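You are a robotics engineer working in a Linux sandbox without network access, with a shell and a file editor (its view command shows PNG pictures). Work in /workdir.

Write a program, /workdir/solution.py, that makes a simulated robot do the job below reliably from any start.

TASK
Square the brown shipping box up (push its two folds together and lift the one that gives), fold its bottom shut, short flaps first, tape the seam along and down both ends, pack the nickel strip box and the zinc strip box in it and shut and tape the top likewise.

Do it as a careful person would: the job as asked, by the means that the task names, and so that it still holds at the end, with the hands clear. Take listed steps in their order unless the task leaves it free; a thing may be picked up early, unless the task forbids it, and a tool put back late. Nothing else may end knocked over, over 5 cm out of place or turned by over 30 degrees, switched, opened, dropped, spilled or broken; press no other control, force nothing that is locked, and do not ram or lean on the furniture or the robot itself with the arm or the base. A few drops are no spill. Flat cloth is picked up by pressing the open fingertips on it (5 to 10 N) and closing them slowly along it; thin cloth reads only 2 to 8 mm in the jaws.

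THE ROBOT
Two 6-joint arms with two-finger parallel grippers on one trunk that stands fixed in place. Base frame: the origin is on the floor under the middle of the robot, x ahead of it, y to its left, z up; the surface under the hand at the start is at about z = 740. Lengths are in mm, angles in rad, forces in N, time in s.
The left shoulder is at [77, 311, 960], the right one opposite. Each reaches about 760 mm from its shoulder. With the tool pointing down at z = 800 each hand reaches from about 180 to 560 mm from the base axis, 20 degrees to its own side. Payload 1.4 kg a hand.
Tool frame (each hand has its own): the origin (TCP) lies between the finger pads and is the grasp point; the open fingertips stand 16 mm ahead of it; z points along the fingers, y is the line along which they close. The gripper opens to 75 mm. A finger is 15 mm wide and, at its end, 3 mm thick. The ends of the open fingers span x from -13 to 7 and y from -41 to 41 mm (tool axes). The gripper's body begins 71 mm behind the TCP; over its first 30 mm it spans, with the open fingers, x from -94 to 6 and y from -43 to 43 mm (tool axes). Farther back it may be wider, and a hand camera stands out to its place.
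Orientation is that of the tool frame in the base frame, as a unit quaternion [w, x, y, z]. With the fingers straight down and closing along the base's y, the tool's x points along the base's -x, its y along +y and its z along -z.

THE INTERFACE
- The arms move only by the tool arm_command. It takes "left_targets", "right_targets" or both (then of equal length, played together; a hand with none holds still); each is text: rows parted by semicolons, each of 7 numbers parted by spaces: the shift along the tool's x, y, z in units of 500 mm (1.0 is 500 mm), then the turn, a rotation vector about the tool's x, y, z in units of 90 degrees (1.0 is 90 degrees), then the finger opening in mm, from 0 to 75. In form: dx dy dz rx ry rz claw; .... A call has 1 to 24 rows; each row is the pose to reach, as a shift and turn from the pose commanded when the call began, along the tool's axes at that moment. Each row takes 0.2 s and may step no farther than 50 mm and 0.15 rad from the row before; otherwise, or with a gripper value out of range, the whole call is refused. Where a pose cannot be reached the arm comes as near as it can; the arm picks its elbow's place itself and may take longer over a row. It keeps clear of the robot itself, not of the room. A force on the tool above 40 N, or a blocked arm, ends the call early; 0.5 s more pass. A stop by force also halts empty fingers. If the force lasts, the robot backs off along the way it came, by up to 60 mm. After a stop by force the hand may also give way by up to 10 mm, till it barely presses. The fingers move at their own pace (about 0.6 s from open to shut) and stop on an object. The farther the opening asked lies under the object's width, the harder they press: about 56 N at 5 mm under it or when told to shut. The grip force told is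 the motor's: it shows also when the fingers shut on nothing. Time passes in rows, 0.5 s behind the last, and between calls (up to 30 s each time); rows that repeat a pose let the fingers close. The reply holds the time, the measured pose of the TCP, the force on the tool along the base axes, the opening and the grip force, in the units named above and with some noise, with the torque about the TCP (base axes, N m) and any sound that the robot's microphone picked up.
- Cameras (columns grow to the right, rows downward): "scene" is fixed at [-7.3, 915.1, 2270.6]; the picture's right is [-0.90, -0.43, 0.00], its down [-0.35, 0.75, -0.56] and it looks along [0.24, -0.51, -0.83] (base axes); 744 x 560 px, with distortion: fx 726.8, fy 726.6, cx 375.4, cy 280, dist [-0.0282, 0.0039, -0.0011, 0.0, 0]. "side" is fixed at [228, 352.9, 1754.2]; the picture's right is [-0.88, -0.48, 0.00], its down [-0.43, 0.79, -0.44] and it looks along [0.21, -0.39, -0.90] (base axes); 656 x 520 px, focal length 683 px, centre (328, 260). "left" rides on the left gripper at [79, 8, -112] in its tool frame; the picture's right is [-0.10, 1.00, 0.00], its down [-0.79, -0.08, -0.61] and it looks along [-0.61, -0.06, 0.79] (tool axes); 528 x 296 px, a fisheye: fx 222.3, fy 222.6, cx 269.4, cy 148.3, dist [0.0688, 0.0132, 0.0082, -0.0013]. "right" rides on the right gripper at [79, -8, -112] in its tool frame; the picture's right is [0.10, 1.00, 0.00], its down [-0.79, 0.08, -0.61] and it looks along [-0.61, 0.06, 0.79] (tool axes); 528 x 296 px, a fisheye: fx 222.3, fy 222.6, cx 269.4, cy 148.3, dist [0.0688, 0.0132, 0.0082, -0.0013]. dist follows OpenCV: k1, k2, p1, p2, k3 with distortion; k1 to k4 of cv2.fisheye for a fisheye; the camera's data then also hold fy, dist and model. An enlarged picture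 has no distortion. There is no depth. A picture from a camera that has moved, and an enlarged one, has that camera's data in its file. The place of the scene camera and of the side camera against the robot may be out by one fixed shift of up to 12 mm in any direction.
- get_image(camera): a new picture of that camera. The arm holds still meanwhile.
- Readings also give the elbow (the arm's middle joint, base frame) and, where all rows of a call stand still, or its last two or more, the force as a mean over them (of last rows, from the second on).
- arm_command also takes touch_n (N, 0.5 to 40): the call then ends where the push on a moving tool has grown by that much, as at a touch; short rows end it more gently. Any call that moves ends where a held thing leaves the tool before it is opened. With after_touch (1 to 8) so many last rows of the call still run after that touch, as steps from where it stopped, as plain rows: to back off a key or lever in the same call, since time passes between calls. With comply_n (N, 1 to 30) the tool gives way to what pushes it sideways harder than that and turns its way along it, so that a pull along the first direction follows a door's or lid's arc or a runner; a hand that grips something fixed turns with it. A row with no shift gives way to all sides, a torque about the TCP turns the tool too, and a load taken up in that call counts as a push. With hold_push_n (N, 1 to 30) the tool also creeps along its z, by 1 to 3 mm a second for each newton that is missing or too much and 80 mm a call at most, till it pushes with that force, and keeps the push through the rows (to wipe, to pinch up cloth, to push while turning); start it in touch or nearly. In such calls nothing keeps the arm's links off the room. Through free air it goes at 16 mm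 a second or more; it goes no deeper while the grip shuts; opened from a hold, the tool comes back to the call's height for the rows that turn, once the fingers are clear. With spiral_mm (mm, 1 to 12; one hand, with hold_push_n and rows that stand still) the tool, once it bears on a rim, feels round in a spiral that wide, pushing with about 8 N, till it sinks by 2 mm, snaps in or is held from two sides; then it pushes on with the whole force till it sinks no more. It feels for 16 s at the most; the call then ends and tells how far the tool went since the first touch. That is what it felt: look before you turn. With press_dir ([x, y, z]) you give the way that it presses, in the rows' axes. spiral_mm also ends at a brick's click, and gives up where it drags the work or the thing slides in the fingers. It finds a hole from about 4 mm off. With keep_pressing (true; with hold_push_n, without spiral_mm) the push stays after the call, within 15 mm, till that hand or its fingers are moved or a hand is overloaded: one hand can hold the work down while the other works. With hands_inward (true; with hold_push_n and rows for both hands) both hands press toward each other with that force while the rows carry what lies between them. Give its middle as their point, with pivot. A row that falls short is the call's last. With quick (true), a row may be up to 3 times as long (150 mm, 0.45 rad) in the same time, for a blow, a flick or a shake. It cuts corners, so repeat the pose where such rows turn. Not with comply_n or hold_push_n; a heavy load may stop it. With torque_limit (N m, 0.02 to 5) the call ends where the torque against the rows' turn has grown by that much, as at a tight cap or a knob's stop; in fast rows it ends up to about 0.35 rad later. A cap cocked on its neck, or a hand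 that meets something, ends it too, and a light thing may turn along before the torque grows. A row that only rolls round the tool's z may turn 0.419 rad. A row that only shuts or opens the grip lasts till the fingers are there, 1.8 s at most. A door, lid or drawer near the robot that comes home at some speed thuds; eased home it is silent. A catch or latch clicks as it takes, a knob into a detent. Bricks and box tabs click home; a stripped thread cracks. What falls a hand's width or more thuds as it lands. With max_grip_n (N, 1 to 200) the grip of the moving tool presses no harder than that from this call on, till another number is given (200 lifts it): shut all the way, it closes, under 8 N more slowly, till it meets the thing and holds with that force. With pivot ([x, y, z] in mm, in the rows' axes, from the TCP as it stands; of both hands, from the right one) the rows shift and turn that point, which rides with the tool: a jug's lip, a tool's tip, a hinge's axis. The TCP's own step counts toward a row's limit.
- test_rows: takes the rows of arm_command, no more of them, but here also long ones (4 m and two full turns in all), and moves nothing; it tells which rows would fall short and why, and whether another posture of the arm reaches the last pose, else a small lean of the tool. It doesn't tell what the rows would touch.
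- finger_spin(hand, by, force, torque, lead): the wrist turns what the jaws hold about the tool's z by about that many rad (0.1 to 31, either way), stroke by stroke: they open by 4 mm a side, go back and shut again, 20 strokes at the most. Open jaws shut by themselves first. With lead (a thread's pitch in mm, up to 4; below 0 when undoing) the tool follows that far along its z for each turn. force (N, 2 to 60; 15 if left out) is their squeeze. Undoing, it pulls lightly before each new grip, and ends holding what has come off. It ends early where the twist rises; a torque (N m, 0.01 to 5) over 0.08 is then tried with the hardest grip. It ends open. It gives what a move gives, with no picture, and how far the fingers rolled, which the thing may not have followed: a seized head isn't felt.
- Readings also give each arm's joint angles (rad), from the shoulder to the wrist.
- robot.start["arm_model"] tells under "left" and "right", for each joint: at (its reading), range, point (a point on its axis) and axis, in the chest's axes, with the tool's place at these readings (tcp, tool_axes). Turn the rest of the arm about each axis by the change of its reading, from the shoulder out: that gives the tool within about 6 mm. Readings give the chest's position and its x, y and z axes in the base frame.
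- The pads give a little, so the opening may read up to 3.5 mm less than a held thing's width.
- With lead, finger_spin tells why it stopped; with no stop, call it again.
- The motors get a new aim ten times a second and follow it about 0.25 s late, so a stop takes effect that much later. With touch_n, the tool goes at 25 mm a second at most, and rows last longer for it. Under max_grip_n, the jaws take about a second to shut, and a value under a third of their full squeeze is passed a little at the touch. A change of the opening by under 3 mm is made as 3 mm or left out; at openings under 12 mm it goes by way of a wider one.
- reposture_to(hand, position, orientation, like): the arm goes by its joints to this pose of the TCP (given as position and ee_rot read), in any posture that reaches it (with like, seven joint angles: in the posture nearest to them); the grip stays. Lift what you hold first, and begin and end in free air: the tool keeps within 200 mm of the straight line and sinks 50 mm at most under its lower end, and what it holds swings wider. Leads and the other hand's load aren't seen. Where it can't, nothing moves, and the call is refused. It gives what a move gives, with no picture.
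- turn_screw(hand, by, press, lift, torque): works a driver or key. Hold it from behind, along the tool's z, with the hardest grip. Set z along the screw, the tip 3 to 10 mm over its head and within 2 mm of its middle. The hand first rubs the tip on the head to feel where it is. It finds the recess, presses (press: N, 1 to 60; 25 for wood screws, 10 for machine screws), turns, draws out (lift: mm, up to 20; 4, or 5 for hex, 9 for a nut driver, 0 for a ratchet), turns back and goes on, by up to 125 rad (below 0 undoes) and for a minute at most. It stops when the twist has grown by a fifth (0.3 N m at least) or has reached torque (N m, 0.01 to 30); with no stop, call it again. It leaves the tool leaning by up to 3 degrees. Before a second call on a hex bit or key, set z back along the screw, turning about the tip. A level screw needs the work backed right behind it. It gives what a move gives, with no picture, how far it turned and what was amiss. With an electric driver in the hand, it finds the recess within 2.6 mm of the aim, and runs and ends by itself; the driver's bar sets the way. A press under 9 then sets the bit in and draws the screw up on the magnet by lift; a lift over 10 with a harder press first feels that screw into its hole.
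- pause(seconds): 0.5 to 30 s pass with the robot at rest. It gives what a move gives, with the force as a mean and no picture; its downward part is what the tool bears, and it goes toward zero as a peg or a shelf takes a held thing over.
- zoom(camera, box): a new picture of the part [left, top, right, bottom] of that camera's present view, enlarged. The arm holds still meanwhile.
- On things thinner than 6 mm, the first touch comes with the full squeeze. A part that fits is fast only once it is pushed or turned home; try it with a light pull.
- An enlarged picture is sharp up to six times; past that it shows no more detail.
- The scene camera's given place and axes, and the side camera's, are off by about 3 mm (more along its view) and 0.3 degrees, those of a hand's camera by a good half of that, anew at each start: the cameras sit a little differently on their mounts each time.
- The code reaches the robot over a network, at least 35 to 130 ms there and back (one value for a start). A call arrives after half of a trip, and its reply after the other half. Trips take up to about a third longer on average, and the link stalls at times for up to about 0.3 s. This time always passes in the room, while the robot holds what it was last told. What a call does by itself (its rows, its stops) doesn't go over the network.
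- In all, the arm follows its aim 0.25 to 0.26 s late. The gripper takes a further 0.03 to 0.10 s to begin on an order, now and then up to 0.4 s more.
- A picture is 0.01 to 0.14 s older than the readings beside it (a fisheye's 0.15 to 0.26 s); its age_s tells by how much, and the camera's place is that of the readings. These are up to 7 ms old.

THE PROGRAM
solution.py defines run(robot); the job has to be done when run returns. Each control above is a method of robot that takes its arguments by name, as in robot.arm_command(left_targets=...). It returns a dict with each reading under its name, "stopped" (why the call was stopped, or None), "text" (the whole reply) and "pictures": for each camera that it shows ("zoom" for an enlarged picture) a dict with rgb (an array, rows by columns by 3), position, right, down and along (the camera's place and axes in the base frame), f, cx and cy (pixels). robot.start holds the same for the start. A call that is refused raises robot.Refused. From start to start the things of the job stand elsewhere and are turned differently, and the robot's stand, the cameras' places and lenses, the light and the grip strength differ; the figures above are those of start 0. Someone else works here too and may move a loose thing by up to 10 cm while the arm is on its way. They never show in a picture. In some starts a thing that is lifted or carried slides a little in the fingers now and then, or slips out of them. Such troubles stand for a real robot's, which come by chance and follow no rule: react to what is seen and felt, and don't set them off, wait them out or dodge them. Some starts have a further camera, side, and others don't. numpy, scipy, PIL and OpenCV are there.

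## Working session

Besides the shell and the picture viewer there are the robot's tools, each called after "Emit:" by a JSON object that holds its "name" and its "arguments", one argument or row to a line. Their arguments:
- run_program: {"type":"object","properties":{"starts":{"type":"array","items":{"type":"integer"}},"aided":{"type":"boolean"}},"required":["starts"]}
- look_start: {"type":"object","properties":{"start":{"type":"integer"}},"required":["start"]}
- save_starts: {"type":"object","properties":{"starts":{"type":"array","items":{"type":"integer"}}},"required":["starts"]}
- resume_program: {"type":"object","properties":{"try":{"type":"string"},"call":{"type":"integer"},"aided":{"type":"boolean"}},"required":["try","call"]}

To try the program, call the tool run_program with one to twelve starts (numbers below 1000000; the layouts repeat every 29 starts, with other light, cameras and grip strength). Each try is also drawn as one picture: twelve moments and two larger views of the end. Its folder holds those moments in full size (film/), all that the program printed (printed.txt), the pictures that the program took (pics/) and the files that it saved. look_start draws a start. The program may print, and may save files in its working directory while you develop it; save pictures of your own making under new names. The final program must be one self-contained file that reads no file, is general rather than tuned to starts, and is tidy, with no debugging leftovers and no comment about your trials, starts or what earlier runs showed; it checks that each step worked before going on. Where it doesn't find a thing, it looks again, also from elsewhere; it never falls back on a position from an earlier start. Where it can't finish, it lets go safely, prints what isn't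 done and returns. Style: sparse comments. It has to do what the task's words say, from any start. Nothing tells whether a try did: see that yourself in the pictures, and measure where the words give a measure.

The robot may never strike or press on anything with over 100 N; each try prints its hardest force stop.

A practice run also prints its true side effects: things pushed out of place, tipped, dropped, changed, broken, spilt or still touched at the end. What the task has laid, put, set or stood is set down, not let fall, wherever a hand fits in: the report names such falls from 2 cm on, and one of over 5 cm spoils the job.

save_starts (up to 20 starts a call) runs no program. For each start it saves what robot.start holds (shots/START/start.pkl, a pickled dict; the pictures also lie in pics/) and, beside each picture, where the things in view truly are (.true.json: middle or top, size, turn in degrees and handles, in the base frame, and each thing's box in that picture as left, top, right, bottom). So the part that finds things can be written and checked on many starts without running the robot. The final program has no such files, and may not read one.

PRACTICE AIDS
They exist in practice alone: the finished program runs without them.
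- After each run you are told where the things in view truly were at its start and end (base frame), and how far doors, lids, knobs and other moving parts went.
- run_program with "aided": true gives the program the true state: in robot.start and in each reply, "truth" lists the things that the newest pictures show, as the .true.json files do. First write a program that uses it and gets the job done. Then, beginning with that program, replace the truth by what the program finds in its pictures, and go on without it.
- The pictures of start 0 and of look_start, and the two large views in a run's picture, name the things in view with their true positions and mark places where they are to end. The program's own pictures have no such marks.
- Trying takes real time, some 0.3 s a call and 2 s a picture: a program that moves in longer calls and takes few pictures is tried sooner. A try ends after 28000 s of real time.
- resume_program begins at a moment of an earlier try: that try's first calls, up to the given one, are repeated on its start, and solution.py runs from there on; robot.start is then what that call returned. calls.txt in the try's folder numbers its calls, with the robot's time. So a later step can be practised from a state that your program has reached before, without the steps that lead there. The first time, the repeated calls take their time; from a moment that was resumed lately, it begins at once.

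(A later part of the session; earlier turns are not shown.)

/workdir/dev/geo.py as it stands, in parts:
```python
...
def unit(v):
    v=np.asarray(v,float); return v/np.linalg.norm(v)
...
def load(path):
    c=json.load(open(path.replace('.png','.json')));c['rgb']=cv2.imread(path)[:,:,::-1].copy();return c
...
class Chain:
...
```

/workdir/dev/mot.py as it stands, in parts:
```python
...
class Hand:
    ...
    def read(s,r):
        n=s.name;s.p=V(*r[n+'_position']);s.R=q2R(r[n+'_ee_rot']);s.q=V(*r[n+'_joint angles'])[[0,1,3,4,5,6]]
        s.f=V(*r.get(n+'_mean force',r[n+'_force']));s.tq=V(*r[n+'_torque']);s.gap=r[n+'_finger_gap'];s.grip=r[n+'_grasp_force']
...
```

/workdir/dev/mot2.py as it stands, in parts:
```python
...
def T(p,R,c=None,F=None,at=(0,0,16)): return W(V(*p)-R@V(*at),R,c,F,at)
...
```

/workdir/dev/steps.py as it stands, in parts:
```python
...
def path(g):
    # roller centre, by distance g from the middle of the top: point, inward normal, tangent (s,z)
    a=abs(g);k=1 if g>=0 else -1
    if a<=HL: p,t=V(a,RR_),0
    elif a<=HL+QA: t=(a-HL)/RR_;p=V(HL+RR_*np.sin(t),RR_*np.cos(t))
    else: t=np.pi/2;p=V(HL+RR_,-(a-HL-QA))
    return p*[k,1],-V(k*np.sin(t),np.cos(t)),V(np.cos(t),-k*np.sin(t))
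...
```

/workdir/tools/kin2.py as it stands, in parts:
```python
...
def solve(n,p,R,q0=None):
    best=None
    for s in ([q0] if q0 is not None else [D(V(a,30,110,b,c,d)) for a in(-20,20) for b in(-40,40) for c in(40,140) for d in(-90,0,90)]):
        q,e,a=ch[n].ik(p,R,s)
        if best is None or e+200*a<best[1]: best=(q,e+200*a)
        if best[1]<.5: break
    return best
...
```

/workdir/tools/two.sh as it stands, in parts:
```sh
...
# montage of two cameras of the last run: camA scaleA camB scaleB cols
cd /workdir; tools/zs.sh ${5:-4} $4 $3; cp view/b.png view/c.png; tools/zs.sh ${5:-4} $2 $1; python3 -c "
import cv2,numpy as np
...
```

```bash
cd /workdir; cat > tools/cal2.py <<'E'
import sys;sys.path.insert(0,'/workdir/dev')
from steps import *
from scipy.optimize import least_squares
ch=Chain(MODEL['left'])
def grav(q):
    p,R,A,P=ch.fk(q,True)
    # masses: upper arm, forearm, wrist1, wrist2, hand
    j5=p+R@V(-44,0,-166)
    pts=[((P[1]+P[2])/2,1.5,2),((P[2]+P[3])/2,1.0,3),((P[3]+j5)/2,.45,4),(j5,.4,5),(p+R@V(-35,0,-85),.8,6)]
    return np.array([sum(np.cross(A[j],c-P[j])@(-Z*9.81*m)/1000 for c,m,k in pts if k>j) for j in range(6)])
for s in(26,22,1):
    data=pickle.load(open('view/cal%d.pkl'%s,'rb'))
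    Q=np.array([d[0] for d in data]);G=np.array([grav(q) for q in Q]);dq=np.sign(np.diff(Q,axis=0,prepend=Q[:1]))
    print(s,'fk vs read',np.std([ch.fk(d[0])[0]-d[1] for d in data],0),np.mean([ch.fk(d[0])[0]-d[1] for d in data],0),'G',G.mean(0),G.std(0))
    def res(x,m):
        o=[]
        for i,d in enumerate(data):
            e=x[6:12]*m[0]+x[12:18]*G[i]*m[1]+x[18:24]*np.tanh(G[i]/.05)*m[2]+x[24:30]*dq[i]*m[3]
            p0,R0=ch.fk(d[0]);p,R=ch.fk(d[0]+D(e));p=d[1]+p-p0;R=R@R0.T@d[2]
            t=d[3];B=R@Rot.from_rotvec(D(x[3:6])).as_matrix()@DOWN
            yw=(np.degrees(np.arctan2(B[1,0],B[0,0]))-t['yaw']+90)%180-90
            o.append(np.r_[p+R@x[:3]+x[30:33]*m[4]-t['centre'],yw*np.hypot(B[0,0],B[1,0]),np.degrees(np.arccos(abs(B[2,2])))-min(t['tilt'],180-t['tilt'])])
        return np.array(o)
    for m in[(0,0,0,0,0),(1,0,0,0,0),(1,1,0,0,0),(1,0,1,0,0),(1,1,1,0,0),(1,1,0,1,0),(1,1,1,1,1)]:
        r=least_squares(lambda x:np.r_[res(x,m).ravel(),x[6:]*.05],np.zeros(33),loss='soft_l1',max_nfev=12);x=r.x
        print(m,'rms',res(x,m).std(0),'obj',x[:6]);
        if sum(m)>0: print('     ',*[n+str(x[6+6*i:12+6*i]) for i,n in enumerate(['off','flex','lash','dir','base']) if m[i]])
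E
python3 tools/cal2.py
```

```text
26 fk vs read [0.19 0.23 0.25] [ 0.02 -0.04 -0.04] G [ 0.    5.41  5.86  0.78  0.06 -0.01] [0.   1.8  0.44 0.51 0.29 0.04]
(0, 0, 0, 0, 0) rms [5.94 5.29 8.59 2.32 2.61] obj [-1.24  1.87 18.34 -1.63  0.97  0.67]
(1, 0, 0, 0, 0) rms [4.08 5.34 5.11 1.54 1.79] obj [-4.37  3.95 14.07  0.05 -0.01  3.67]
      off[ 1.44  2.49 -2.31  3.44  2.01  3.99]
(1, 1, 0, 0, 0) rms [3.8  5.24 4.6  1.5  1.74] obj [-4.35  4.66 15.98  0.17 -0.38  4.74]
      off[ 1.52  3.13 -6.09  3.42  2.2   5.11] flex[ 0.   -0.18  0.6   0.7   2.16  7.41]
(1, 0, 1, 0, 0) rms [4.05 5.23 5.08 1.52 1.74] obj [-4.56  4.23 14.94  0.04 -0.15  4.53]
      off[ 1.42  1.26 -1.27  3.16  1.96  4.84] lash[-0.    1.15 -1.22  0.71  0.41  0.05]
(1, 1, 1, 0, 0) rms [3.76 5.13 4.64 1.5  1.72] obj [-4.32  3.61 16.18  0.15 -0.43  3.62]
      off[ 1.44  1.55 -2.81  3.35  2.11  3.94] flex[ 0.   -0.18  0.52  0.84  1.11 29.16] lash[-0.    1.5  -2.81  0.03  0.4  -1.31]
(1, 1, 0, 1, 0) rms [3.41 5.19 4.4  1.59 1.71] obj [-5.22  3.9  17.15  0.23 -0.4   5.02]
      off[ 1.6   2.79 -5.74  2.99  2.18  5.54] flex[-0.   -0.2   0.59  1.36  3.06 10.9 ] dir[-0.36 -0.02 -0.2   0.48  0.31 -0.08]
(1, 1, 1, 1, 1) rms [3.15 4.12 4.2  1.53 1.73] obj [-5.58  4.04 10.74  0.19  0.04  4.33]
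      off[ 0.93 -0.55 -0.25  3.51  2.36  4.07] flex[-0.    0.01  0.15  0.86  2.1   3.55] lash[-0.   -0.55 -0.25  0.    0.1  -0.63] dir[ 0.15 -0.06 -0.11  0.35  0.44 -0.18] base[16.54 -2.85 -3.83]
22 fk vs read [0.22 0.27 0.27] [ 0.01 -0.04 -0.03] G [ 0.    5.41  5.86  0.78  0.06 -0.01] [0.   1.79 0.44 0.51 0.29 0.04]
(0, 0, 0, 0, 0) rms [3.19 4.36 4.7  1.76 1.33] obj [ 0.38  2.42 15.37 -0.64  2.79  1.52]
(1, 0, 0, 0, 0) rms [2.39 3.91 3.7  1.71 1.25] obj [-1.23  3.65 13.19  0.05  2.5   2.8 ]
      off[ 0.68  0.97 -1.2   1.74  0.86  1.6 ]
(1, 1, 0, 0, 0) rms [2.13 3.54 3.79 1.68 1.28] obj [-0.75  3.94 14.66  0.07  2.17  3.28]
      off[ 0.56  1.09 -3.52  1.8   0.72  2.12] flex[-0.   -0.07  0.35  0.39  1.79 22.03]
(1, 0, 1, 0, 0) rms [2.28 3.59 3.75 1.68 1.22] obj [-1.29  5.   14.04  0.04  2.29  4.78]
      off[ 0.67  0.39 -0.64  1.45  0.81  3.68] lash[-0.    0.39 -0.64  0.55  0.42  1.13]
(1, 1, 1, 0, 0) rms [2.24 3.53 3.68 1.69 1.23] obj [-1.29  4.63 14.53  0.05  2.17  4.24]
      off[ 0.62  0.59 -1.54  1.68  0.71  3.12] flex[-0.   -0.08  0.29  0.23 -0.04  3.2 ] lash[ 0.    0.59 -1.54  0.29  0.55  1.06]
(1, 1, 0, 1, 0) rms [1.89 3.37 3.64 1.71 1.23] obj [-0.27  1.93 14.64  0.24  2.21  1.  ]
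      off[ 0.62  1.53 -3.29  1.83  0.81 -0.15] flex[-0.   -0.12  0.28  0.64  2.06 20.82] dir[-0.14  0.07 -0.07  0.33  0.38  0.01]
(1, 1, 1, 1, 1) rms [1.78 3.33 3.54 1.69 1.19] obj [-0.82  2.35 13.72  0.22  2.38  2.11]
      off[ 0.29  0.63 -1.34  1.68  0.94  0.61] flex[-0.   -0.11  0.25  0.25  1.   -6.83] lash[ 0.    0.63 -1.34  0.3   0.15  1.41] dir[-0.08  0.09 -0.06  0.29  0.37  0.03] base[ 1.48 -2.87 -0.4 ]
1 fk vs read [0.2  0.24 0.31] [ 0.05 -0.01 -0.03] G [ 0.    5.42  5.86  0.79  0.07 -0.01] [0.   1.81 0.44 0.51 0.28 0.04]
(0, 0, 0, 0, 0) rms [2.13 2.76 3.35 0.75 0.91] obj [-3.96  0.79  1.02  1.8   4.46  0.36]
(1, 0, 0, 0, 0) rms [1.55 2.74 2.24 0.5  0.68] obj [-4.69  3.31  2.46  1.67  4.99  4.64]
      off[ 0.14 -1.44  1.53 -1.44  0.72  4.31]
(1, 1, 0, 0, 0) rms [1.55 2.82 1.67 0.49 0.7 ] obj [-4.63  5.05  2.93  1.5   5.14  7.15]
      off[ 0.09 -2.49  1.13 -1.38  0.62  6.78] flex[-0.    0.16  0.09 -0.27  0.54 -2.62]
(1, 0, 1, 0, 0) rms [1.45 2.72 2.24 0.5  0.68] obj [-4.75  3.01  2.72  1.69  5.04  4.07]
      off[ 0.13 -0.76  0.75 -1.55  0.67  3.75] lash[-0.   -0.76  0.75  0.24  0.22 -0.28]
(1, 1, 1, 0, 0) rms [1.47 2.81 1.63 0.48 0.69] obj [-4.71  4.74  2.68  1.5   5.16  6.54]
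      off[ 0.11 -1.19  0.56 -1.62  0.63  6.21] flex[ 0.    0.15  0.1  -0.57  0.1  -2.15] lash[ 0.   -1.19  0.56  0.5   0.11 -0.11]
(1, 1, 0, 1, 0) rms [1.29 2.59 1.4  0.42 0.65] obj [-4.    1.93  2.84  1.76  5.11  2.52]
      off[ 0.12 -2.26  1.62 -1.47  0.73  2.2 ] flex[ 0.    0.12 -0.01 -0.02  1.02  1.27] dir[ 0.11 -0.09 -0.09  0.23  0.45  0.26]
(1, 1, 1, 1, 1) rms [0.92 1.17 1.19 0.4  0.62] obj [-4.02  3.48  4.98  1.64  5.09  4.6 ]
      off[-0.1   0.07 -0.41 -1.82  0.65  4.1 ] flex[ 0.   -0.02  0.14  0.02  0.24 -3.47] lash[-0.    0.07 -0.41  0.26  0.17  0.34] dir[-0.06 -0.08 -0.09  0.21  0.3   0.26] base[-8.6  -2.01  0.75]
```

```bash
cd /workdir; cat > tools/cal3.py <<'E'
import sys;sys.path.insert(0,'/workdir/dev')
from steps import *
from scipy.optimize import least_squares
exec(open('tools/cal2.py').read().split('for s in(26')[0].split('import least_squares')[1])
for s in(26,22,1):
    data=pickle.load(open('view/cal%d.pkl'%s,'rb'));N=len(data)
    Q=np.array([d[0] for d in data]);G=np.array([grav(q) for q in Q]);dq=np.sign(np.diff(Q,axis=0,prepend=Q[:1]));Qc=Q-Q.mean(0)
    # linearise
    def obs(d,x,e,base=np.zeros(6)):
        p0,R0=ch.fk(d[0]);p,R=ch.fk(d[0]+D(e));p=d[1]+p-p0;R=R@R0.T@d[2]
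        W_=Rot.from_rotvec(D(base[3:])).as_matrix();p=W_@(p-V(60,300,900))+V(60,300,900)+base[:3];R=W_@R
        t=d[3];B=R@Rot.from_rotvec(D(x[3:6])).as_matrix()@DOWN
        yw=(np.degrees(np.arctan2(B[1,0],B[0,0]))-t['yaw']+90)%180-90
        return np.r_[p+R@x[:3]-t['centre'],yw*np.hypot(B[0,0],B[1,0]),np.degrees(np.arccos(abs(B[2,2])))-min(t['tilt'],180-t['tilt'])]
    x0=least_squares(lambda x:np.ravel([obs(d,x,np.zeros(6)) for d in data]),np.zeros(6)).x
    r0=np.array([obs(d,x0,np.zeros(6)) for d in data]);I=np.eye(6)*.01
    Jx=np.array([[(obs(d,x0+i,np.zeros(6))-r)/.01 for i in I] for d,r in zip(data,r0)]).transpose(0,2,1)
    Je=np.array([[(obs(d,x0,i)-r)/.01 for i in I] for d,r in zip(data,r0)]).transpose(0,2,1)
    Jb=np.array([[(obs(d,x0,np.zeros(6),i)-r)/.01 for i in I] for d,r in zip(data,r0)]).transpose(0,2,1)
    ax=np.array([ch.fk(q,True)[2] for q in Q]);pp=np.array([ch.fk(q,True)[3] for q in Q])
    B={'off':Je,'lin':Je*Qc[:,None],'sq':Je*Qc[:,None]**2,'cub':Je*Qc[:,None]**3,'flex':Je*G[:,None],'lash':Je*np.tanh(G/.05)[:,None],'dir':Je*dq[:,None],'base':Jb}
    L=np.zeros((N,5,4))
    for i in range(N):
        for k,(a,b_) in enumerate(((1,2),(2,3),(3,4))): L[i,:3,k]=unit(pp[i,b_]-pp[i,a])
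        L[i,:3,3]=ax[i,2]
    B['len']=L
    for k in(1,2,3): B['s%d'%k]=np.concatenate([Je*np.sin(k*Q)[:,None],Je*np.cos(k*Q)[:,None]],2)
    print(s,r0.std(0))
    for m in['off','off base','off len','off lin','off lin sq','off s1','off s2','off s3','off lin dir','off lin dir base','off lin dir base len','off lin dir base len flex lash','off s1 dir base len flex lash','off lin sq cub dir base len flex lash']:
        A=np.concatenate([Jx]+[B[k] for k in m.split()],2).reshape(N*5,-1);w=np.tile([1,1,1,1.5,1.5],N)
        x=np.linalg.solve((A.T*w**2)@A+.02*np.eye(A.shape[1]),-(A.T*w**2)@r0.ravel())
        print('  ',m.ljust(40),(r0.ravel()+A@x).reshape(N,5).std(0))
        if m in('off lin dir base len flex lash',):
            i=6
            for k in m.split(): n=B[k].shape[2];print('        ',k,x[i:i+n]);i+=n
E
python3 tools/cal3.py
```

```text
26 [5.9  5.68 8.68 2.28 2.57]
   off                                      [4.07 5.36 5.17 1.55 1.79]
   off base                                 [3.3  4.35 4.32 1.54 1.75]
   off len                                  [3.66 5.39 4.83 1.58 1.82]
   off lin                                  [3.53 4.09 4.46 1.73 1.8 ]
   off lin sq                               [3.45 4.07 4.18 1.74 1.78]
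   off s1                                   [3.48 4.   4.21 1.74 1.78]
   off s2                                   [3.7  3.86 4.32 1.74 1.77]
   off s3                                   [4.05 4.01 4.29 1.79 1.76]
   off lin dir                              [3.51 3.97 4.26 1.74 1.78]
   off lin dir base                         [2.77 4.05 4.08 1.5  1.72]
   off lin dir base len                     [2.55 3.79 3.95 1.55 1.64]
   off lin dir base len flex lash           [2.66 3.23 3.8  1.56 1.55]
         off [-4.71  1.74  0.44  3.21  2.15  1.  ]
         lin [-0.37  6.2  -3.69 -2.09 -0.94 -0.17]
         dir [ 0.08 -0.06 -0.02  0.48  0.36  0.02]
         base [17.14 -1.23 -4.71  0.11 -2.73 -5.52]
         len [10.66 15.78 -5.17 -1.44]
         flex [ 0.   -0.83  0.58 -0.21  2.74  3.09]
         lash [ 0.    1.74  0.44  0.08  0.43 -0.29]
   off s1 dir base len flex lash            [2.7  3.18 3.63 1.56 1.54]
   off lin sq cub dir base len flex lash    [2.64 3.15 3.57 1.49 1.53]
22 [3.27 3.98 4.55 1.7  1.31]
   off                                      [2.42 3.9  3.69 1.66 1.25]
   off base                                 [2.01 3.81 3.6  1.59 1.21]
   off len                                  [2.22 3.86 3.66 1.61 1.24]
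   off lin                                  [2.32 3.8  3.63 1.57 1.3 ]
   off lin sq                               [2.29 3.7  3.63 1.58 1.3 ]
   off s1                                   [2.29 3.66 3.64 1.56 1.31]
   off s2                                   [2.32 3.53 3.63 1.63 1.3 ]
   off s3                                   [2.47 3.52 3.55 1.66 1.26]
   off lin dir                              [2.23 3.6  3.52 1.57 1.24]
   off lin dir base                         [1.8  3.59 3.47 1.51 1.18]
   off lin dir base len                     [1.68 3.5  3.52 1.43 1.11]
   off lin dir base len flex lash           [1.74 3.17 3.49 1.48 1.11]
         off [-4.47  1.54 -0.46  0.79  0.93 -0.34]
         lin [-0.37  1.83 -1.2  -0.09 -0.47 -0.51]
         dir [-0.02  0.05 -0.01  0.34  0.43  0.26]
         base [ 3.86 -3.33 -0.82 -0.08 -1.87 -4.63]
         len [ 2.28  6.13 -2.98 -0.72]
         flex [ 0.   -0.33  0.22  0.68  1.21 -0.76]
         lash [ 0.    1.54 -0.46  0.2   0.32  1.07]
   off s1 dir base len flex lash            [1.67 3.09 3.5  1.48 1.11]
   off lin sq cub dir base len flex lash    [1.64 3.07 3.43 1.45 1.11]
1 [2.12 2.75 3.33 0.75 0.91]
   off                                      [1.56 2.67 2.2  0.5  0.68]
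   off base                                 [1.22 1.37 1.49 0.48 0.6 ]
   off len                                  [1.59 2.71 1.64 0.5  0.68]
   off lin                                  [1.46 1.62 1.48 0.55 0.65]
   off lin sq                               [1.45 1.58 1.46 0.56 0.65]
   off s1                                   [1.47 1.59 1.46 0.57 0.65]
   off s2                                   [1.52 1.59 1.5  0.57 0.67]
   off s3                                   [1.48 1.63 1.5  0.55 0.68]
   off lin dir                              [1.24 1.34 1.21 0.5  0.61]
   off lin dir base                         [0.99 1.16 1.12 0.39 0.49]
   off lin dir base len                     [0.95 1.12 1.03 0.38 0.44]
   off lin dir base len flex lash           [0.87 1.05 0.98 0.34 0.42]
         off [-1.77 -0.05  0.6  -1.81  0.73  0.35]
         lin [ 0.07 -0.24 -0.99 -0.39  0.21 -0.  ]
         dir [-0.05 -0.07 -0.06  0.26  0.32  0.31]
         base [-4.45 -2.54 -1.45 -0.28 -1.34 -1.79]
         len [3.51 3.83 0.17 0.33]
         flex [ 0.    0.03  0.04  0.11  1.09 -0.44]
         lash [ 0.   -0.05  0.6   0.19  0.12  0.17]
   off s1 dir base len flex lash            [0.85 1.   0.94 0.34 0.41]
   off lin sq cub dir base len flex lash    [0.84 0.98 0.87 0.35 0.39]
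```

```bash
cd /workdir; cat >> tools/cal3.py <<'E'
    A=np.concatenate([Jx]+[B[k] for k in 'off dir base'.split()],2).reshape(N*5,-1)
    x=np.linalg.solve((A.T*w**2)@A+.02*np.eye(A.shape[1]),-(A.T*w**2)@r0.ravel());r=(r0.ravel()+A@x).reshape(N,5);print(x)
    import matplotlib;matplotlib.use('Agg');import matplotlib.pyplot as plt
    if s==26: fig,axs=plt.subplots(4,1,figsize=(13,11));k=0
    axs[k].plot([d[2].T@e[:3] for d,e in zip(data,r)]);axs[k].plot(r[:,3:],':');k+=1
axs[3].plot(np.degrees(Q));plt.savefig('view/b.png')
E
python3 tools/cal3.py | grep -A1 -E '^\['; python3 -c "import matplotlib" 
```

```text
[-3.63 -0.46 -8.81  1.64 -0.77  1.87 -5.02  0.06  0.39  3.52  2.27  1.96  0.06 -0.05 -0.14  0.27  0.26 -0.05 15.25 -1.95 -3.19  0.18 -0.41 -6.01]Traceback (most recent call last):
  File "/workdir/tools/cal3.py", line 38, in <module>
    import matplotlib;matplotlib.use('Agg');import matplotlib.pyplot as plt
    ^^^^^^^^^^^^^^^^^
ModuleNotFoundError: No module named 'matplotlib'
Traceback (most recent call last):
  File "<string>", line 1, in <module>
    import matplotlib
ModuleNotFoundError: No module named 'matplotlib'
```

```bash
cd /workdir; cat > tools/plot.py <<'E'
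import numpy as np,cv2
COL=[(0,0,220),(0,160,0),(220,0,0),(0,160,220),(200,0,200),(160,160,0),(0,0,0)]
def plot(panels,path='/workdir/view/b.png',W=1200,H=220):
    out=[]
    for Y in panels:
        Y=np.array(Y,float);Y=Y.reshape(len(Y),-1);im=np.full((H,W,3),255,np.uint8);lo,hi=np.nanmin(Y),np.nanmax(Y)
        f=lambda y:H-10-(y-lo)/(hi-lo+1e-9)*(H-20)
        cv2.line(im,(0,int(f(0))),(W,int(f(0))),(200,200,200))
        for k in range(Y.shape[1]): cv2.polylines(im,[np.c_[40+np.arange(len(Y))*(W-50)/max(1,len(Y)-1),f(Y[:,k])].astype(np.int32)],False,COL[k%7],1,cv2.LINE_AA)
        cv2.putText(im,'%.1f'%hi,(0,14),0,.45,(0,0,0));cv2.putText(im,'%.1f'%lo,(0,H-4),0,.45,(0,0,0));im[-1]=0;out.append(im)
    cv2.imwrite(path,np.vstack(out))
E
sed -i '/import matplotlib/,$d' tools/cal3.py; cat >> tools/cal3.py <<'E'
    if s==26: PP=[]
    PP.append(np.c_[[d[2].T@e[:3] for d,e in zip(data,r)],r[:,3:]])
from plot import plot
plot(PP+[np.degrees(Q)])
E
python3 tools/cal3.py | grep  -E '^\['
```

```text
[-3.63 -0.46 -8.81  1.64 -0.77  1.87 -5.02  0.06  0.39  3.52  2.27  1.96  0.06 -0.05 -0.14  0.27  0.26 -0.05 15.25 -1.95 -3.19  0.18 -0.41 -6.01]
[-0.9  -0.53 -2.85  0.48 -0.13 -0.37 -3.71  0.94 -1.01  2.11  0.98 -0.48 -0.04  0.02 -0.07  0.21  0.34 -0.05  4.52 -3.67 -4.47 -0.1  -0.79 -3.98]
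[ 0.46  0.02  2.98 -0.24  0.71  0.74 -0.74  0.7   0.22 -1.56  0.82  0.6  -0.06 -0.07 -0.1   0.2   0.33  0.3  -5.79 -2.56 -0.61 -0.27 -0.94 -0.73]
```

View /workdir/view/b.png

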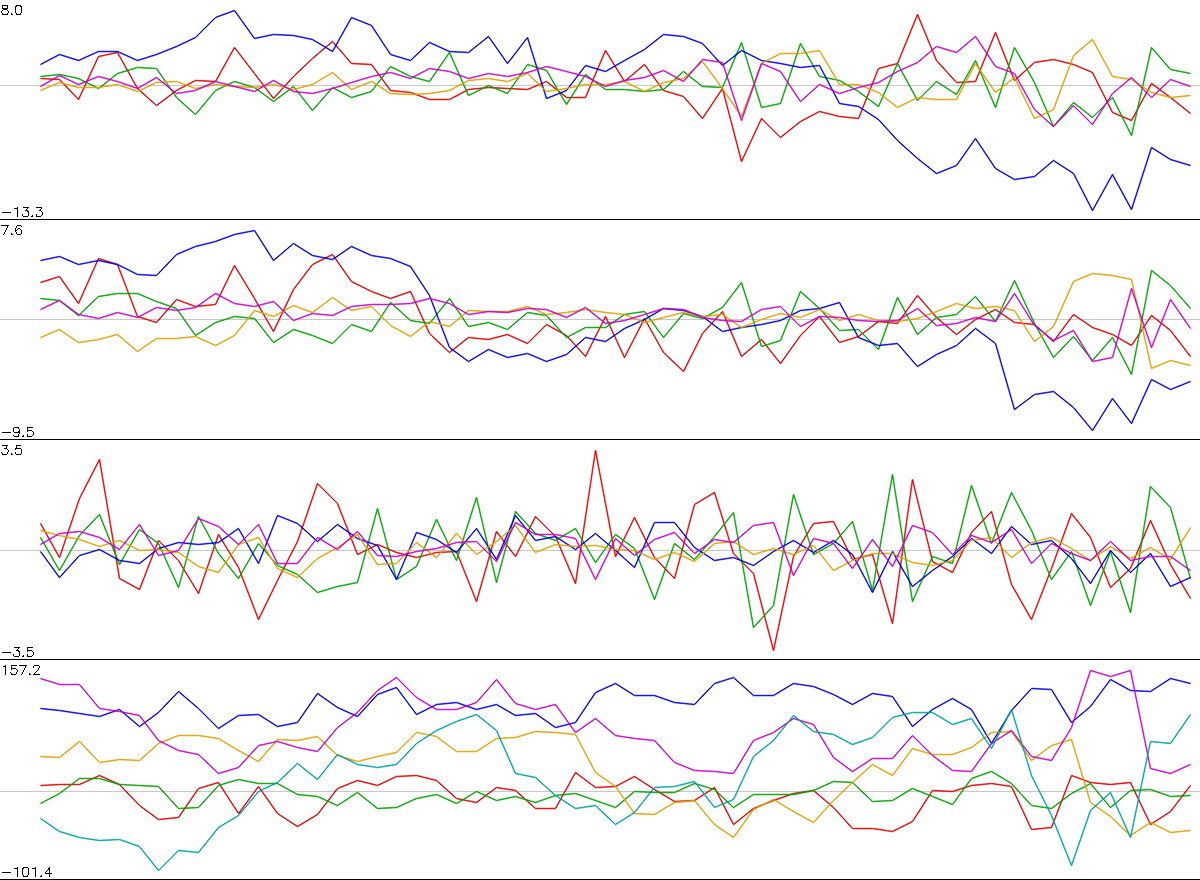

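```bash
cd /workdir; python3 - <<'E'
s=open('tools/cal3.py').read().split("    print(s,r0.std(0))")[0]
s+='''    B['bt']=Jb[:,:,:3];B['br']=Jb[:,:,3:5]
    w=np.tile([1,1,1,1.5,1.5],N)
    S=np.concatenate([Jx[:,:,[0,2,4]]*(np.arange(N)>=k)[:,None,None] for k in range(1,N)],2).reshape(N*5,-1)
    print(s)
    for m in['off','off dir','off dir bt','off dir len','off dir lin','off dir flex','off dir bt br','off dir bt flex','off dir bt lash','off dir bt len','off dir bt lin']:
        A=np.concatenate([Jx]+[B[k] for k in m.split()],2).reshape(N*5,-1);n=A.shape[1];A=np.c_[A,S];lam=np.r_[np.full(n,.02),np.full(S.shape[1],1.)]
        for it in range(30):
            x=np.linalg.solve((A.T*w**2)@A+np.diag(lam),-(A.T*w**2)@r0.ravel());z=x[n:].reshape(-1,3);lam[n:]=np.repeat(10/((z**2).sum(1)+.01),3)
        print('  ',m.ljust(20),(r0.ravel()+A@x).reshape(N,5).std(0),'jumps',[(i,ii(v)) for i,v in enumerate(z) if np.abs(v).max()>.5])
        if m in('off dir bt','off dir bt flex','off dir bt br'):
            i=6;print('        obj',x0+x[:6],end=' ')
            for k in m.split(): n=B[k].shape[2];print(k,x[i:i+n],end=' ');i+=n
            print()
'''
open('tools/cal4.py','w').write(s)
E
python3 tools/cal4.py
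```

```text
26
   off                  [2.3  3.09 2.6  0.57 0.7 ] jumps [(12, '(2,1,0)'), (29, '(3,2,1)'), (35, '(4,2,1)'), (40, '(-1,7,-4)'), (42, '(-2,3,-2)'), (44, '(-8,-1,-2)'), (47, '(-0,-3,-0)'), (50, '(5,10,0)'), (52, '(-1,-5,0)'), (54, '(4,1,4)'), (58, '(-7,-1,-1)')]
   off dir              [2.26 2.69 2.53 0.61 0.63] jumps [(25, '(2,3,1)'), (33, '(1,1,1)'), (35, '(7,2,1)'), (40, '(-6,7,-5)'), (43, '(-2,2,-2)'), (45, '(-5,-2,-1)'), (50, '(4,5,0)'), (54, '(2,-1,4)')]
   off dir bt           [1.21 1.21 1.47 0.49 0.63] jumps [(25, '(1,3,1)'), (33, '(2,1,1)'), (35, '(4,0,1)'), (40, '(-4,5,-4)'), (43, '(-5,5,-4)'), (54, '(3,1,4)')]
        obj [-6.29  0.97  6.69 -0.14  0.6   0.93] off [ 0.54 -0.3   0.15  2.96  1.61  0.15] dir [-0.05 -0.12 -0.13  0.24  0.41  0.3 ] bt [11.92 -2.51 -5.37] 
   off dir len          [2.02 2.71 2.33 0.61 0.67] jumps [(25, '(2,2,1)'), (35, '(7,2,2)'), (40, '(-4,7,-5)'), (43, '(-3,3,-3)'), (45, '(-6,-1,-1)'), (50, '(5,5,1)'), (54, '(1,-1,4)')]
   off dir lin          [2.31 1.6  1.67 0.71 0.68] jumps [(25, '(2,2,1)'), (33, '(4,3,2)'), (40, '(-5,6,-5)'), (43, '(-3,4,-3)'), (54, '(3,0,4)')]
   off dir flex         [1.78 2.76 1.97 0.65 0.74] jumps [(33, '(7,4,2)'), (40, '(-4,8,-5)'), (45, '(-8,1,-3)'), (50, '(6,4,-0)'), (54, '(1,-2,4)')]
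   off dir bt br        [1.19 1.22 1.55 0.49 0.6 ] jumps [(25, '(1,2,1)'), (33, '(5,2,2)'), (40, '(-3,5,-5)'), (43, '(-4,5,-4)'), (54, '(3,1,4)')]
        obj [-6.25  1.05  6.56 -0.24  0.68  0.96] off [0.59 0.23 0.33 2.95 1.64 0.18] dir [-0.05 -0.11 -0.13  0.24  0.41  0.33] bt [13.58 -2.54 -5.73] br [-0.09 -0.73] 
   off dir bt flex      [1.02 1.19 1.45 0.5  0.66] jumps [(25, '(0,2,1)'), (33, '(6,2,2)'), (40, '(-3,5,-4)'), (43, '(-5,5,-4)'), (54, '(3,0,4)')]
        obj [-6.19  0.93  7.9  -0.12  0.56  0.81] off [ 0.55 -0.45 -1.92  2.99  1.59  0.05] dir [-0.06 -0.11 -0.1   0.29  0.39  0.28] bt [11.52 -2.45 -5.32] flex [ 0.    0.01  0.33  0.17  0.7  -0.92] 
   off dir bt lash      [1.13 1.14 1.42 0.47 0.64] jumps [(25, '(1,3,1)'), (33, '(3,1,1)'), (35, '(3,0,1)'), (40, '(-4,5,-4)'), (43, '(-5,5,-4)'), (54, '(3,1,4)')]
   off dir bt len       [1.15 1.22 1.48 0.52 0.69] jumps [(25, '(1,3,1)'), (35, '(6,2,2)'), (40, '(-4,5,-5)'), (43, '(-4,5,-4)'), (54, '(3,1,4)')]
   off dir bt lin       [1.18 1.19 1.39 0.48 0.62] jumps [(25, '(1,2,1)'), (33, '(5,3,2)'), (40, '(-3,6,-4)'), (43, '(-4,4,-4)'), (54, '(3,1,4)')]
22
   off                  [1.82 1.53 1.86 0.82 0.74] jumps [(19, '(5,8,-1)'), (49, '(-1,5,-4)')]
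   off dir              [1.59 1.3  1.57 0.8  0.69] jumps [(19, '(4,4,-0)'), (20, '(1,4,-1)'), (49, '(-1,5,-4)')]
   off dir bt           [1.02 1.15 1.52 0.77 0.69] jumps [(19, '(3,2,-0)'), (20, '(2,6,-1)'), (49, '(-1,5,-4)')]
        obj [-4.8   1.85  6.07 -0.15  3.89  1.68] off [-0.    0.38 -0.54  1.22  0.75 -0.07] dir [-0.06 -0.06 -0.11  0.19  0.29  0.26] bt [ 1.55 -3.55 -2.1 ] 
   off dir len          [1.56 1.21 1.6  0.77 0.68] jumps [(20, '(5,8,-1)'), (49, '(-1,5,-4)')]
   off dir lin          [1.62 1.28 1.53 0.71 0.67] jumps [(20, '(5,8,-1)'), (49, '(-1,5,-4)')]
   off dir flex         [1.4  1.34 1.51 0.81 0.7 ] jumps [(19, '(5,8,-1)'), (49, '(-1,5,-4)')]
   off dir bt br        [1.02 1.12 1.44 0.76 0.68] jumps [(19, '(3,4,-0)'), (20, '(1,4,-1)'), (49, '(-2,5,-4)')]
        obj [-4.74  1.79  5.94 -0.25  3.95  1.65] off [ 0.07  0.76 -0.44  1.22  0.86 -0.11] dir [-0.06 -0.05 -0.1   0.19  0.3   0.28] bt [ 2.58 -3.9  -2.28] br [-0.2  -0.48] 
   off dir bt flex      [0.93 1.11 1.44 0.79 0.7 ] jumps [(19, '(4,7,-1)'), (20, '(0,1,-0)'), (49, '(-1,5,-4)')]
        obj [-4.7   2.11  7.11 -0.12  3.78  1.95] off [ 0.    0.31 -2.37  1.25  0.74  0.23] dir [-0.06 -0.05 -0.08  0.23  0.31  0.28] bt [ 1.12 -3.55 -1.58] flex [0.   0.   0.3  0.06 0.87 3.23] 
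   off dir bt lash      [0.97 1.08 1.43 0.75 0.67] jumps [(19, '(2,2,-0)'), (20, '(3,6,-1)'), (49, '(-2,5,-4)')]
   off dir bt len       [1.05 1.15 1.54 0.77 0.68] jumps [(20, '(5,8,-1)'), (49, '(-1,5,-4)')]
   off dir bt lin       [1.08 1.13 1.5  0.67 0.68] jumps [(20, '(5,8,-1)'), (49, '(-1,5,-4)')]
1
   off                  [1.48 2.51 2.2  0.46 0.68] jumps [(26, '(-1,-0,-0)'), (44, '(2,0,0)')]
   off dir              [1.31 2.33 1.72 0.4  0.59] jumps [(27, '(-2,-0,-0)'), (44, '(2,0,0)')]
   off dir bt           [1.01 1.22 1.3  0.41 0.61] jumps []
        obj [-3.96  0.94  4.04  1.76  5.07  1.09] off [-0.1  -0.    0.   -1.57  0.68  0.58] dir [-0.05 -0.09 -0.1   0.2   0.33  0.27] bt [-7.92 -2.06 -0.3 ] 
   off dir len          [1.34 2.41 1.31 0.41 0.6 ] jumps [(44, '(1,0,-0)')]
   off dir lin          [1.24 1.32 1.21 0.5  0.61] jumps []
   off dir flex         [1.27 2.49 1.4  0.42 0.64] jumps []
   off dir bt br        [0.97 1.15 1.17 0.39 0.49] jumps []
        obj [-3.86  0.92  3.86  1.56  5.15  1.12] off [-0.01  0.71  0.22 -1.57  0.82  0.6 ] dir [-0.06 -0.07 -0.1   0.2   0.33  0.3 ] bt [-5.78 -2.54 -0.66] br [-0.27 -0.96] 
   off dir bt flex      [0.93 1.21 1.19 0.4  0.63] jumps []
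        obj [-3.89  1.01  4.77  1.8   5.07  1.13] off [-0.11 -0.02 -1.17 -1.62  0.64  0.64] dir [-0.06 -0.08 -0.09  0.24  0.33  0.27] bt [-8.33 -2.06 -0.06] flex [ 0.   -0.01  0.19  0.14  0.69 -1.  ] 
   off dir bt lash      [0.96 1.15 1.24 0.38 0.61] jumps []
   off dir bt len       [1.02 1.21 1.26 0.4  0.61] jumps []
   off dir bt lin       [1.03 1.19 1.19 0.4  0.6 ] jumps []
```

```bash
cd /workdir; cat > tools/cal5.py <<'E'
import sys;sys.path.insert(0,'/workdir/dev')
from steps import *
ch=Chain(MODEL['left'])
F={26:([0.54,-0.3,0.15,2.96,1.61,0.15],[11.92,-2.51,-5.37]),22:([0,0.38,-0.54,1.22,0.75,-0.07],[1.55,-3.55,-2.1]),1:([-0.1,0,0,-1.57,0.68,0.58],[-7.92,-2.06,-0.3])}
for s,(dq,bt) in F.items():
    st=pickle.load(open('shots/%d/start.pkl'%s,'rb'));q=V(*st['left_joint angles'])[[0,1,3,4,5,6]]
    print(s,'start',st['left_position'],ch.fk(q+D(dq))[0]+bt-ch.fk(q)[0])
    for p in[(300,300,800),(400,100,800),(300,450,990),(400,300,900),(450,0,850),(250,200,760)]:
        q1=ch.ik(V(*p),DOWN,q)[0];print('    ',p,ch.fk(q1+D(dq))[0]+bt-ch.fk(q1)[0])
print(st.keys());print(st['pictures'].keys(), st['pictures']['left'].keys())
E
python3 tools/cal5.py; python3 - <<'E'
import cv2,numpy as np
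ims=[cv2.resize(cv2.imread('/workdir/shots/%d/pics/000_scene.png'%s),(372,280),interpolation=cv2.INTER_AREA) for s in range(20)]
for s,i in enumerate(ims): cv2.putText(i,str(s),(4,20),0,.7,(0,0,255),2)
cv2.imwrite('/workdir/view/b.png',np.vstack([np.hstack(ims[i:i+5]) for i in range(0,20,5)]))
E
```

```text
26 start [261.5, 465.4, 1001.6] [-0.02 -7.71 -1.49]
     (300, 300, 800) [-0.65 -0.1  -1.96]
     (400, 100, 800) [ 1.22  4.17 -2.11]
     (300, 450, 990) [-0.45 -6.75 -1.62]
     (400, 300, 900) [-0.87 -1.04 -1.6 ]
     (450, 0, 850) [ 1.71  4.67 -2.22]
     (250, 200, 760) [ 1.39  4.9  -2.67]
22 start [342.8, 504.6, 951.7] [-2.   -3.14 -1.15]
     (300, 300, 800) [-0.74 -1.32 -1.24]
     (400, 100, 800) [-0.01 -0.22 -2.18]
     (300, 450, 990) [-1.89 -2.86 -0.68]
     (400, 300, 900) [-1.17 -1.32 -1.33]
     (450, 0, 850) [-0.61  0.64 -2.79]
     (250, 200, 760) [ 0.36 -0.62 -1.73]
1 start [332.9, 213.9, 950.3] [-0.87 -1.82 -1.43]
     (300, 300, 800) [-1.32 -0.1  -1.41]
     (400, 100, 800) [-0.79 -3.2  -1.51]
     (300, 450, 990) [-3.28  2.75 -1.03]
     (400, 300, 900) [-1.32  0.07 -1.41]
     (450, 0, 850) [-0.82 -3.96 -1.35]
     (250, 200, 760) [-0.89 -2.94 -1.51]
dict_keys(['stopped', 'text', 't', 'left_position', 'left_ee_rot', 'left_force', 'left_torque', 'left_finger_gap', 'left_grasp_force', 'left_joint angles', 'left_elbow', 'right_position', 'right_ee_rot', 'right_force', 'right_torque', 'right_finger_gap', 'right_grasp_force', 'right_joint angles', 'right_elbow', 'chest position', 'chest axes', 'pictures', 'arm_model'])
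dict_keys(['scene', 'right', 'left', 'side']) dict_keys(['position', 'right', 'down', 'along', 'f', 'cx', 'cy', 'fy', 'dist', 'model', 'age_s', 'rgb'])
```

View /workdir/view/b.png

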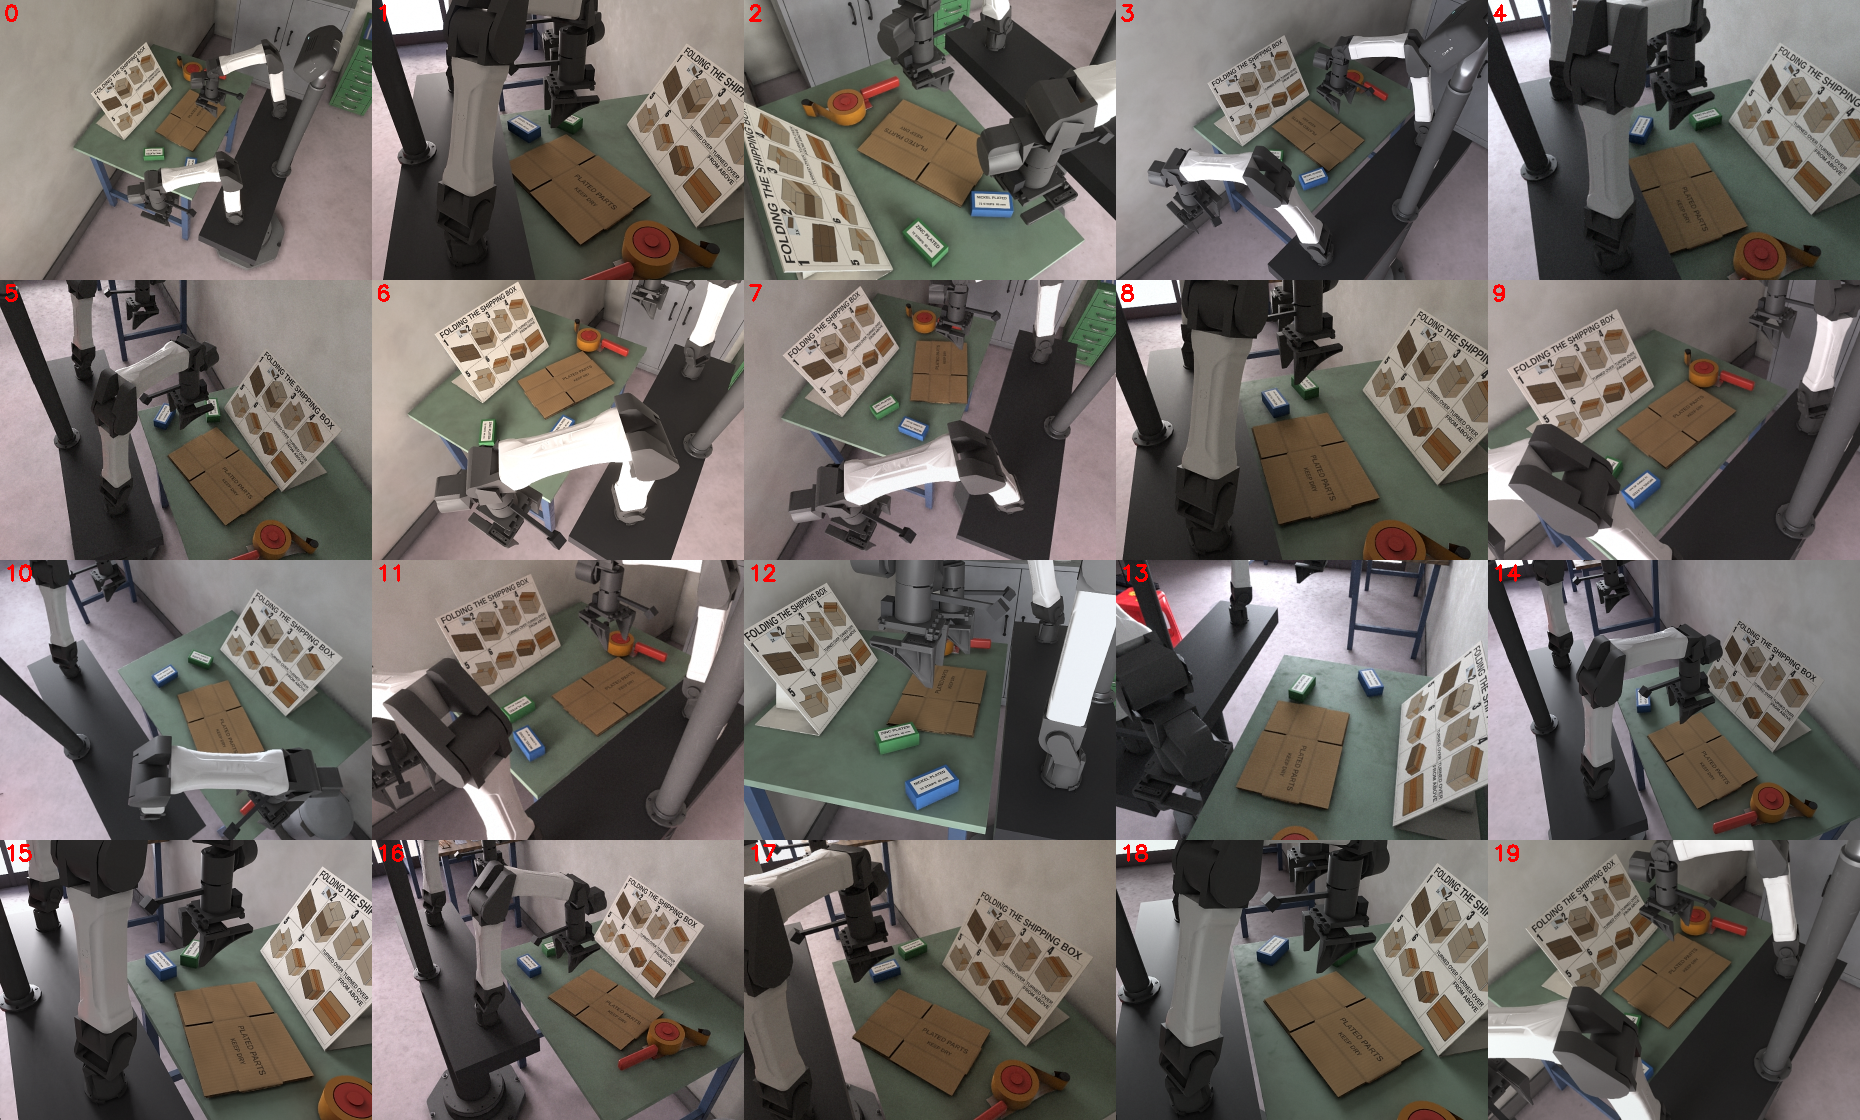

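```bash
cd /workdir; python3 - <<'E'
import cv2,numpy as np,pickle
ims=[cv2.resize(cv2.imread('/workdir/shots/%d/pics/000_right.png'%s),(396,222),interpolation=cv2.INTER_AREA) for s in range(20)]
for s,i in enumerate(ims): cv2.putText(i,str(s),(4,20),0,.7,(0,0,255),2)
cv2.imwrite('/workdir/view/b.png',np.vstack([np.hstack(ims[i:i+4]) for i in range(0,20,4)]))
for s in range(29):
    st=pickle.load(open('shots/%d/start.pkl'%s,'rb'));p=st['pictures']
    print(s,[(k,v['rgb'].shape[:2],round(v['f'])) for k,v in sorted(p.items())],np.round(st['left_position']),np.round(st['right_position']),st['chest position'])
E
```

```text
0 [('left', (296, 528), 222), ('right', (296, 528), 222), ('scene', (560, 744), 727), ('side', (520, 656), 683)] [263. 457. 990.] [ 313. -122.  952.] [-0.1, -0.1, 960.0]
1 [('left', (296, 528), 222), ('right', (296, 528), 222), ('scene', (560, 744), 666), ('side', (520, 656), 505)] [333. 214. 950.] [272. -37. 951.] [0.1, -0.0, 960.1]
2 [('left', (296, 528), 222), ('right', (296, 528), 222), ('scene', (560, 744), 649), ('side', (520, 656), 518)] [348. 194. 952.] [ 356. -169.  950.] [-0.1, -0.0, 959.9]
3 [('left', (296, 528), 222), ('right', (296, 528), 222), ('scene', (560, 744), 727), ('side', (520, 656), 714)] [355. 486. 953.] [ 356. -171.  952.] [0.1, 0.1, 960.0]
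4 [('left', (296, 528), 222), ('right', (296, 528), 222), ('scene', (560, 744), 645), ('side', (520, 656), 714)] [340. 202. 950.] [258. -84. 994.] [0.0, -0.1, 960.1]
5 [('left', (296, 528), 222), ('right', (296, 528), 222), ('scene', (560, 744), 727), ('side', (520, 656), 714)] [286. 419. 984.] [ 296. -156. 1017.] [-0.1, 0.1, 959.9]
6 [('left', (296, 528), 222), ('right', (296, 528), 222), ('scene', (560, 744), 549), ('side', (520, 656), 496)] [245. 485. 968.] [ 275. -440.  968.] [0.1, 0.0, 960.0]
7 [('left', (296, 528), 222), ('right', (296, 528), 222), ('scene', (560, 744), 544), ('side', (520, 656), 714)] [346. 499. 951.] [ 344. -193.  950.] [0.1, 0.0, 960.0]
8 [('left', (296, 528), 222), ('right', (296, 528), 222), ('scene', (560, 744), 656), ('side', (520, 656), 714)] [311. 248. 981.] [270. -24. 989.] [0.1, 0.1, 959.9]
9 [('left', (296, 528), 222), ('right', (296, 528), 222), ('scene', (560, 744), 727), ('side', (520, 656), 676)] [330. 520. 951.] [ 258. -463.  986.] [-0.0, 0.0, 960.1]
10 [('left', (296, 528), 222), ('right', (296, 528), 222), ('scene', (560, 744), 526), ('side', (520, 656), 627)] [328. 520. 954.] [ 260. -462. 1008.] [0.1, 0.2, 960.2]
11 [('left', (296, 528), 222), ('right', (296, 528), 222), ('scene', (560, 744), 653), ('side', (520, 656), 714)] [299. 395. 947.] [ 317. -236. 1008.] [0.1, -0.0, 960.0]
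12 [('left', (296, 528), 222), ('right', (296, 528), 222), ('scene', (560, 744), 685), ('side', (520, 656), 714)] [ 298.  264. 1025.] [270. -20. 951.] [0.1, 0.0, 960.0]
13 [('left', (296, 528), 222), ('right', (296, 528), 222), ('scene', (560, 744), 674), ('side', (520, 656), 714)] [251. 477. 977.] [ 272. -449.  990.] [0.1, 0.0, 959.8]
14 [('left', (296, 528), 222), ('right', (296, 528), 222), ('scene', (560, 744), 727), ('side', (520, 656), 599)] [278. 434. 993.] [ 335. -210.  982.] [-0.1, 0.0, 960.0]
15 [('left', (296, 528), 222), ('right', (296, 528), 222), ('scene', (560, 744), 718), ('side', (520, 656), 610)] [270. 450. 985.] [ 297. -152.  972.] [0.1, -0.1, 959.9]
16 [('left', (296, 528), 222), ('right', (296, 528), 222), ('scene', (560, 744), 727), ('side', (520, 656), 714)] [303. 383. 949.] [ 332. -271.  950.] [-0.1, -0.1, 959.8]
17 [('left', (296, 528), 222), ('right', (296, 528), 222), ('scene', (560, 744), 592), ('side', (520, 656), 624)] [253. 469. 985.] [ 260.  -70. 1004.] [0.1, 0.1, 960.1]
18 [('left', (296, 528), 222), ('right', (296, 528), 222), ('scene', (560, 744), 716), ('side', (520, 656), 591)] [368. 244. 951.] [ 312. -111.  973.] [0.0, -0.0, 960.2]
19 [('left', (296, 528), 222), ('right', (296, 528), 222), ('scene', (560, 744), 727), ('side', (520, 656), 714)] [ 261.  461. 1015.] [ 354. -174.  951.] [0.0, -0.1, 959.9]
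20 [('left', (296, 528), 222), ('right', (296, 528), 222), ('scene', (560, 744), 645), ('side', (520, 656), 714)] [350. 495. 951.] [ 327. -220.  950.] [0.1, 0.1, 960.0]
21 [('left', (296, 528), 222), ('right', (296, 528), 222), ('scene', (560, 744), 570), ('side', (520, 656), 463)] [378. 271. 951.] [ 369. -460.  952.] [0.3, 0.0, 960.1]
22 [('left', (296, 528), 222), ('right', (296, 528), 222), ('scene', (560, 744), 663), ('side', (520, 656), 714)] [343. 505. 952.] [ 356. -170.  950.] [-0.0, 0.0, 960.1]
23 [('left', (296, 528), 222), ('right', (296, 528), 222), ('scene', (560, 744), 647), ('side', (520, 656), 518)] [323.  91. 951.] [ 303. -140.  995.] [-0.1, -0.1, 960.0]
24 [('left', (296, 528), 222), ('right', (296, 528), 222), ('scene', (560, 744), 603), ('side', (520, 656), 654)] [355. 488. 952.] [ 285. -171. 1002.] [0.0, -0.0, 959.8]
25 [('left', (296, 528), 222), ('right', (296, 528), 222), ('scene', (560, 744), 727), ('side', (520, 656), 497)] [357. 177. 952.] [ 360. -161.  951.] [0.0, 0.1, 960.0]
26 [('left', (296, 528), 222), ('right', (296, 528), 222), ('scene', (560, 744), 727), ('side', (520, 656), 486)] [ 262.  465. 1002.] [ 306. -128.  986.] [-0.1, 0.1, 960.0]
27 [('left', (296, 528), 222), ('right', (296, 528), 222), ('scene', (560, 744), 565), ('side', (520, 656), 714)] [279. 433. 983.] [ 343. -194.  950.] [-0.0, 0.0, 960.0]
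28 [('left', (296, 528), 222), ('right', (296, 528), 222), ('scene', (560, 744), 727), ('side', (520, 656), 545)] [326.  90. 952.] [ 332. -254.  951.] [0.0, 0.0, 960.0]
```

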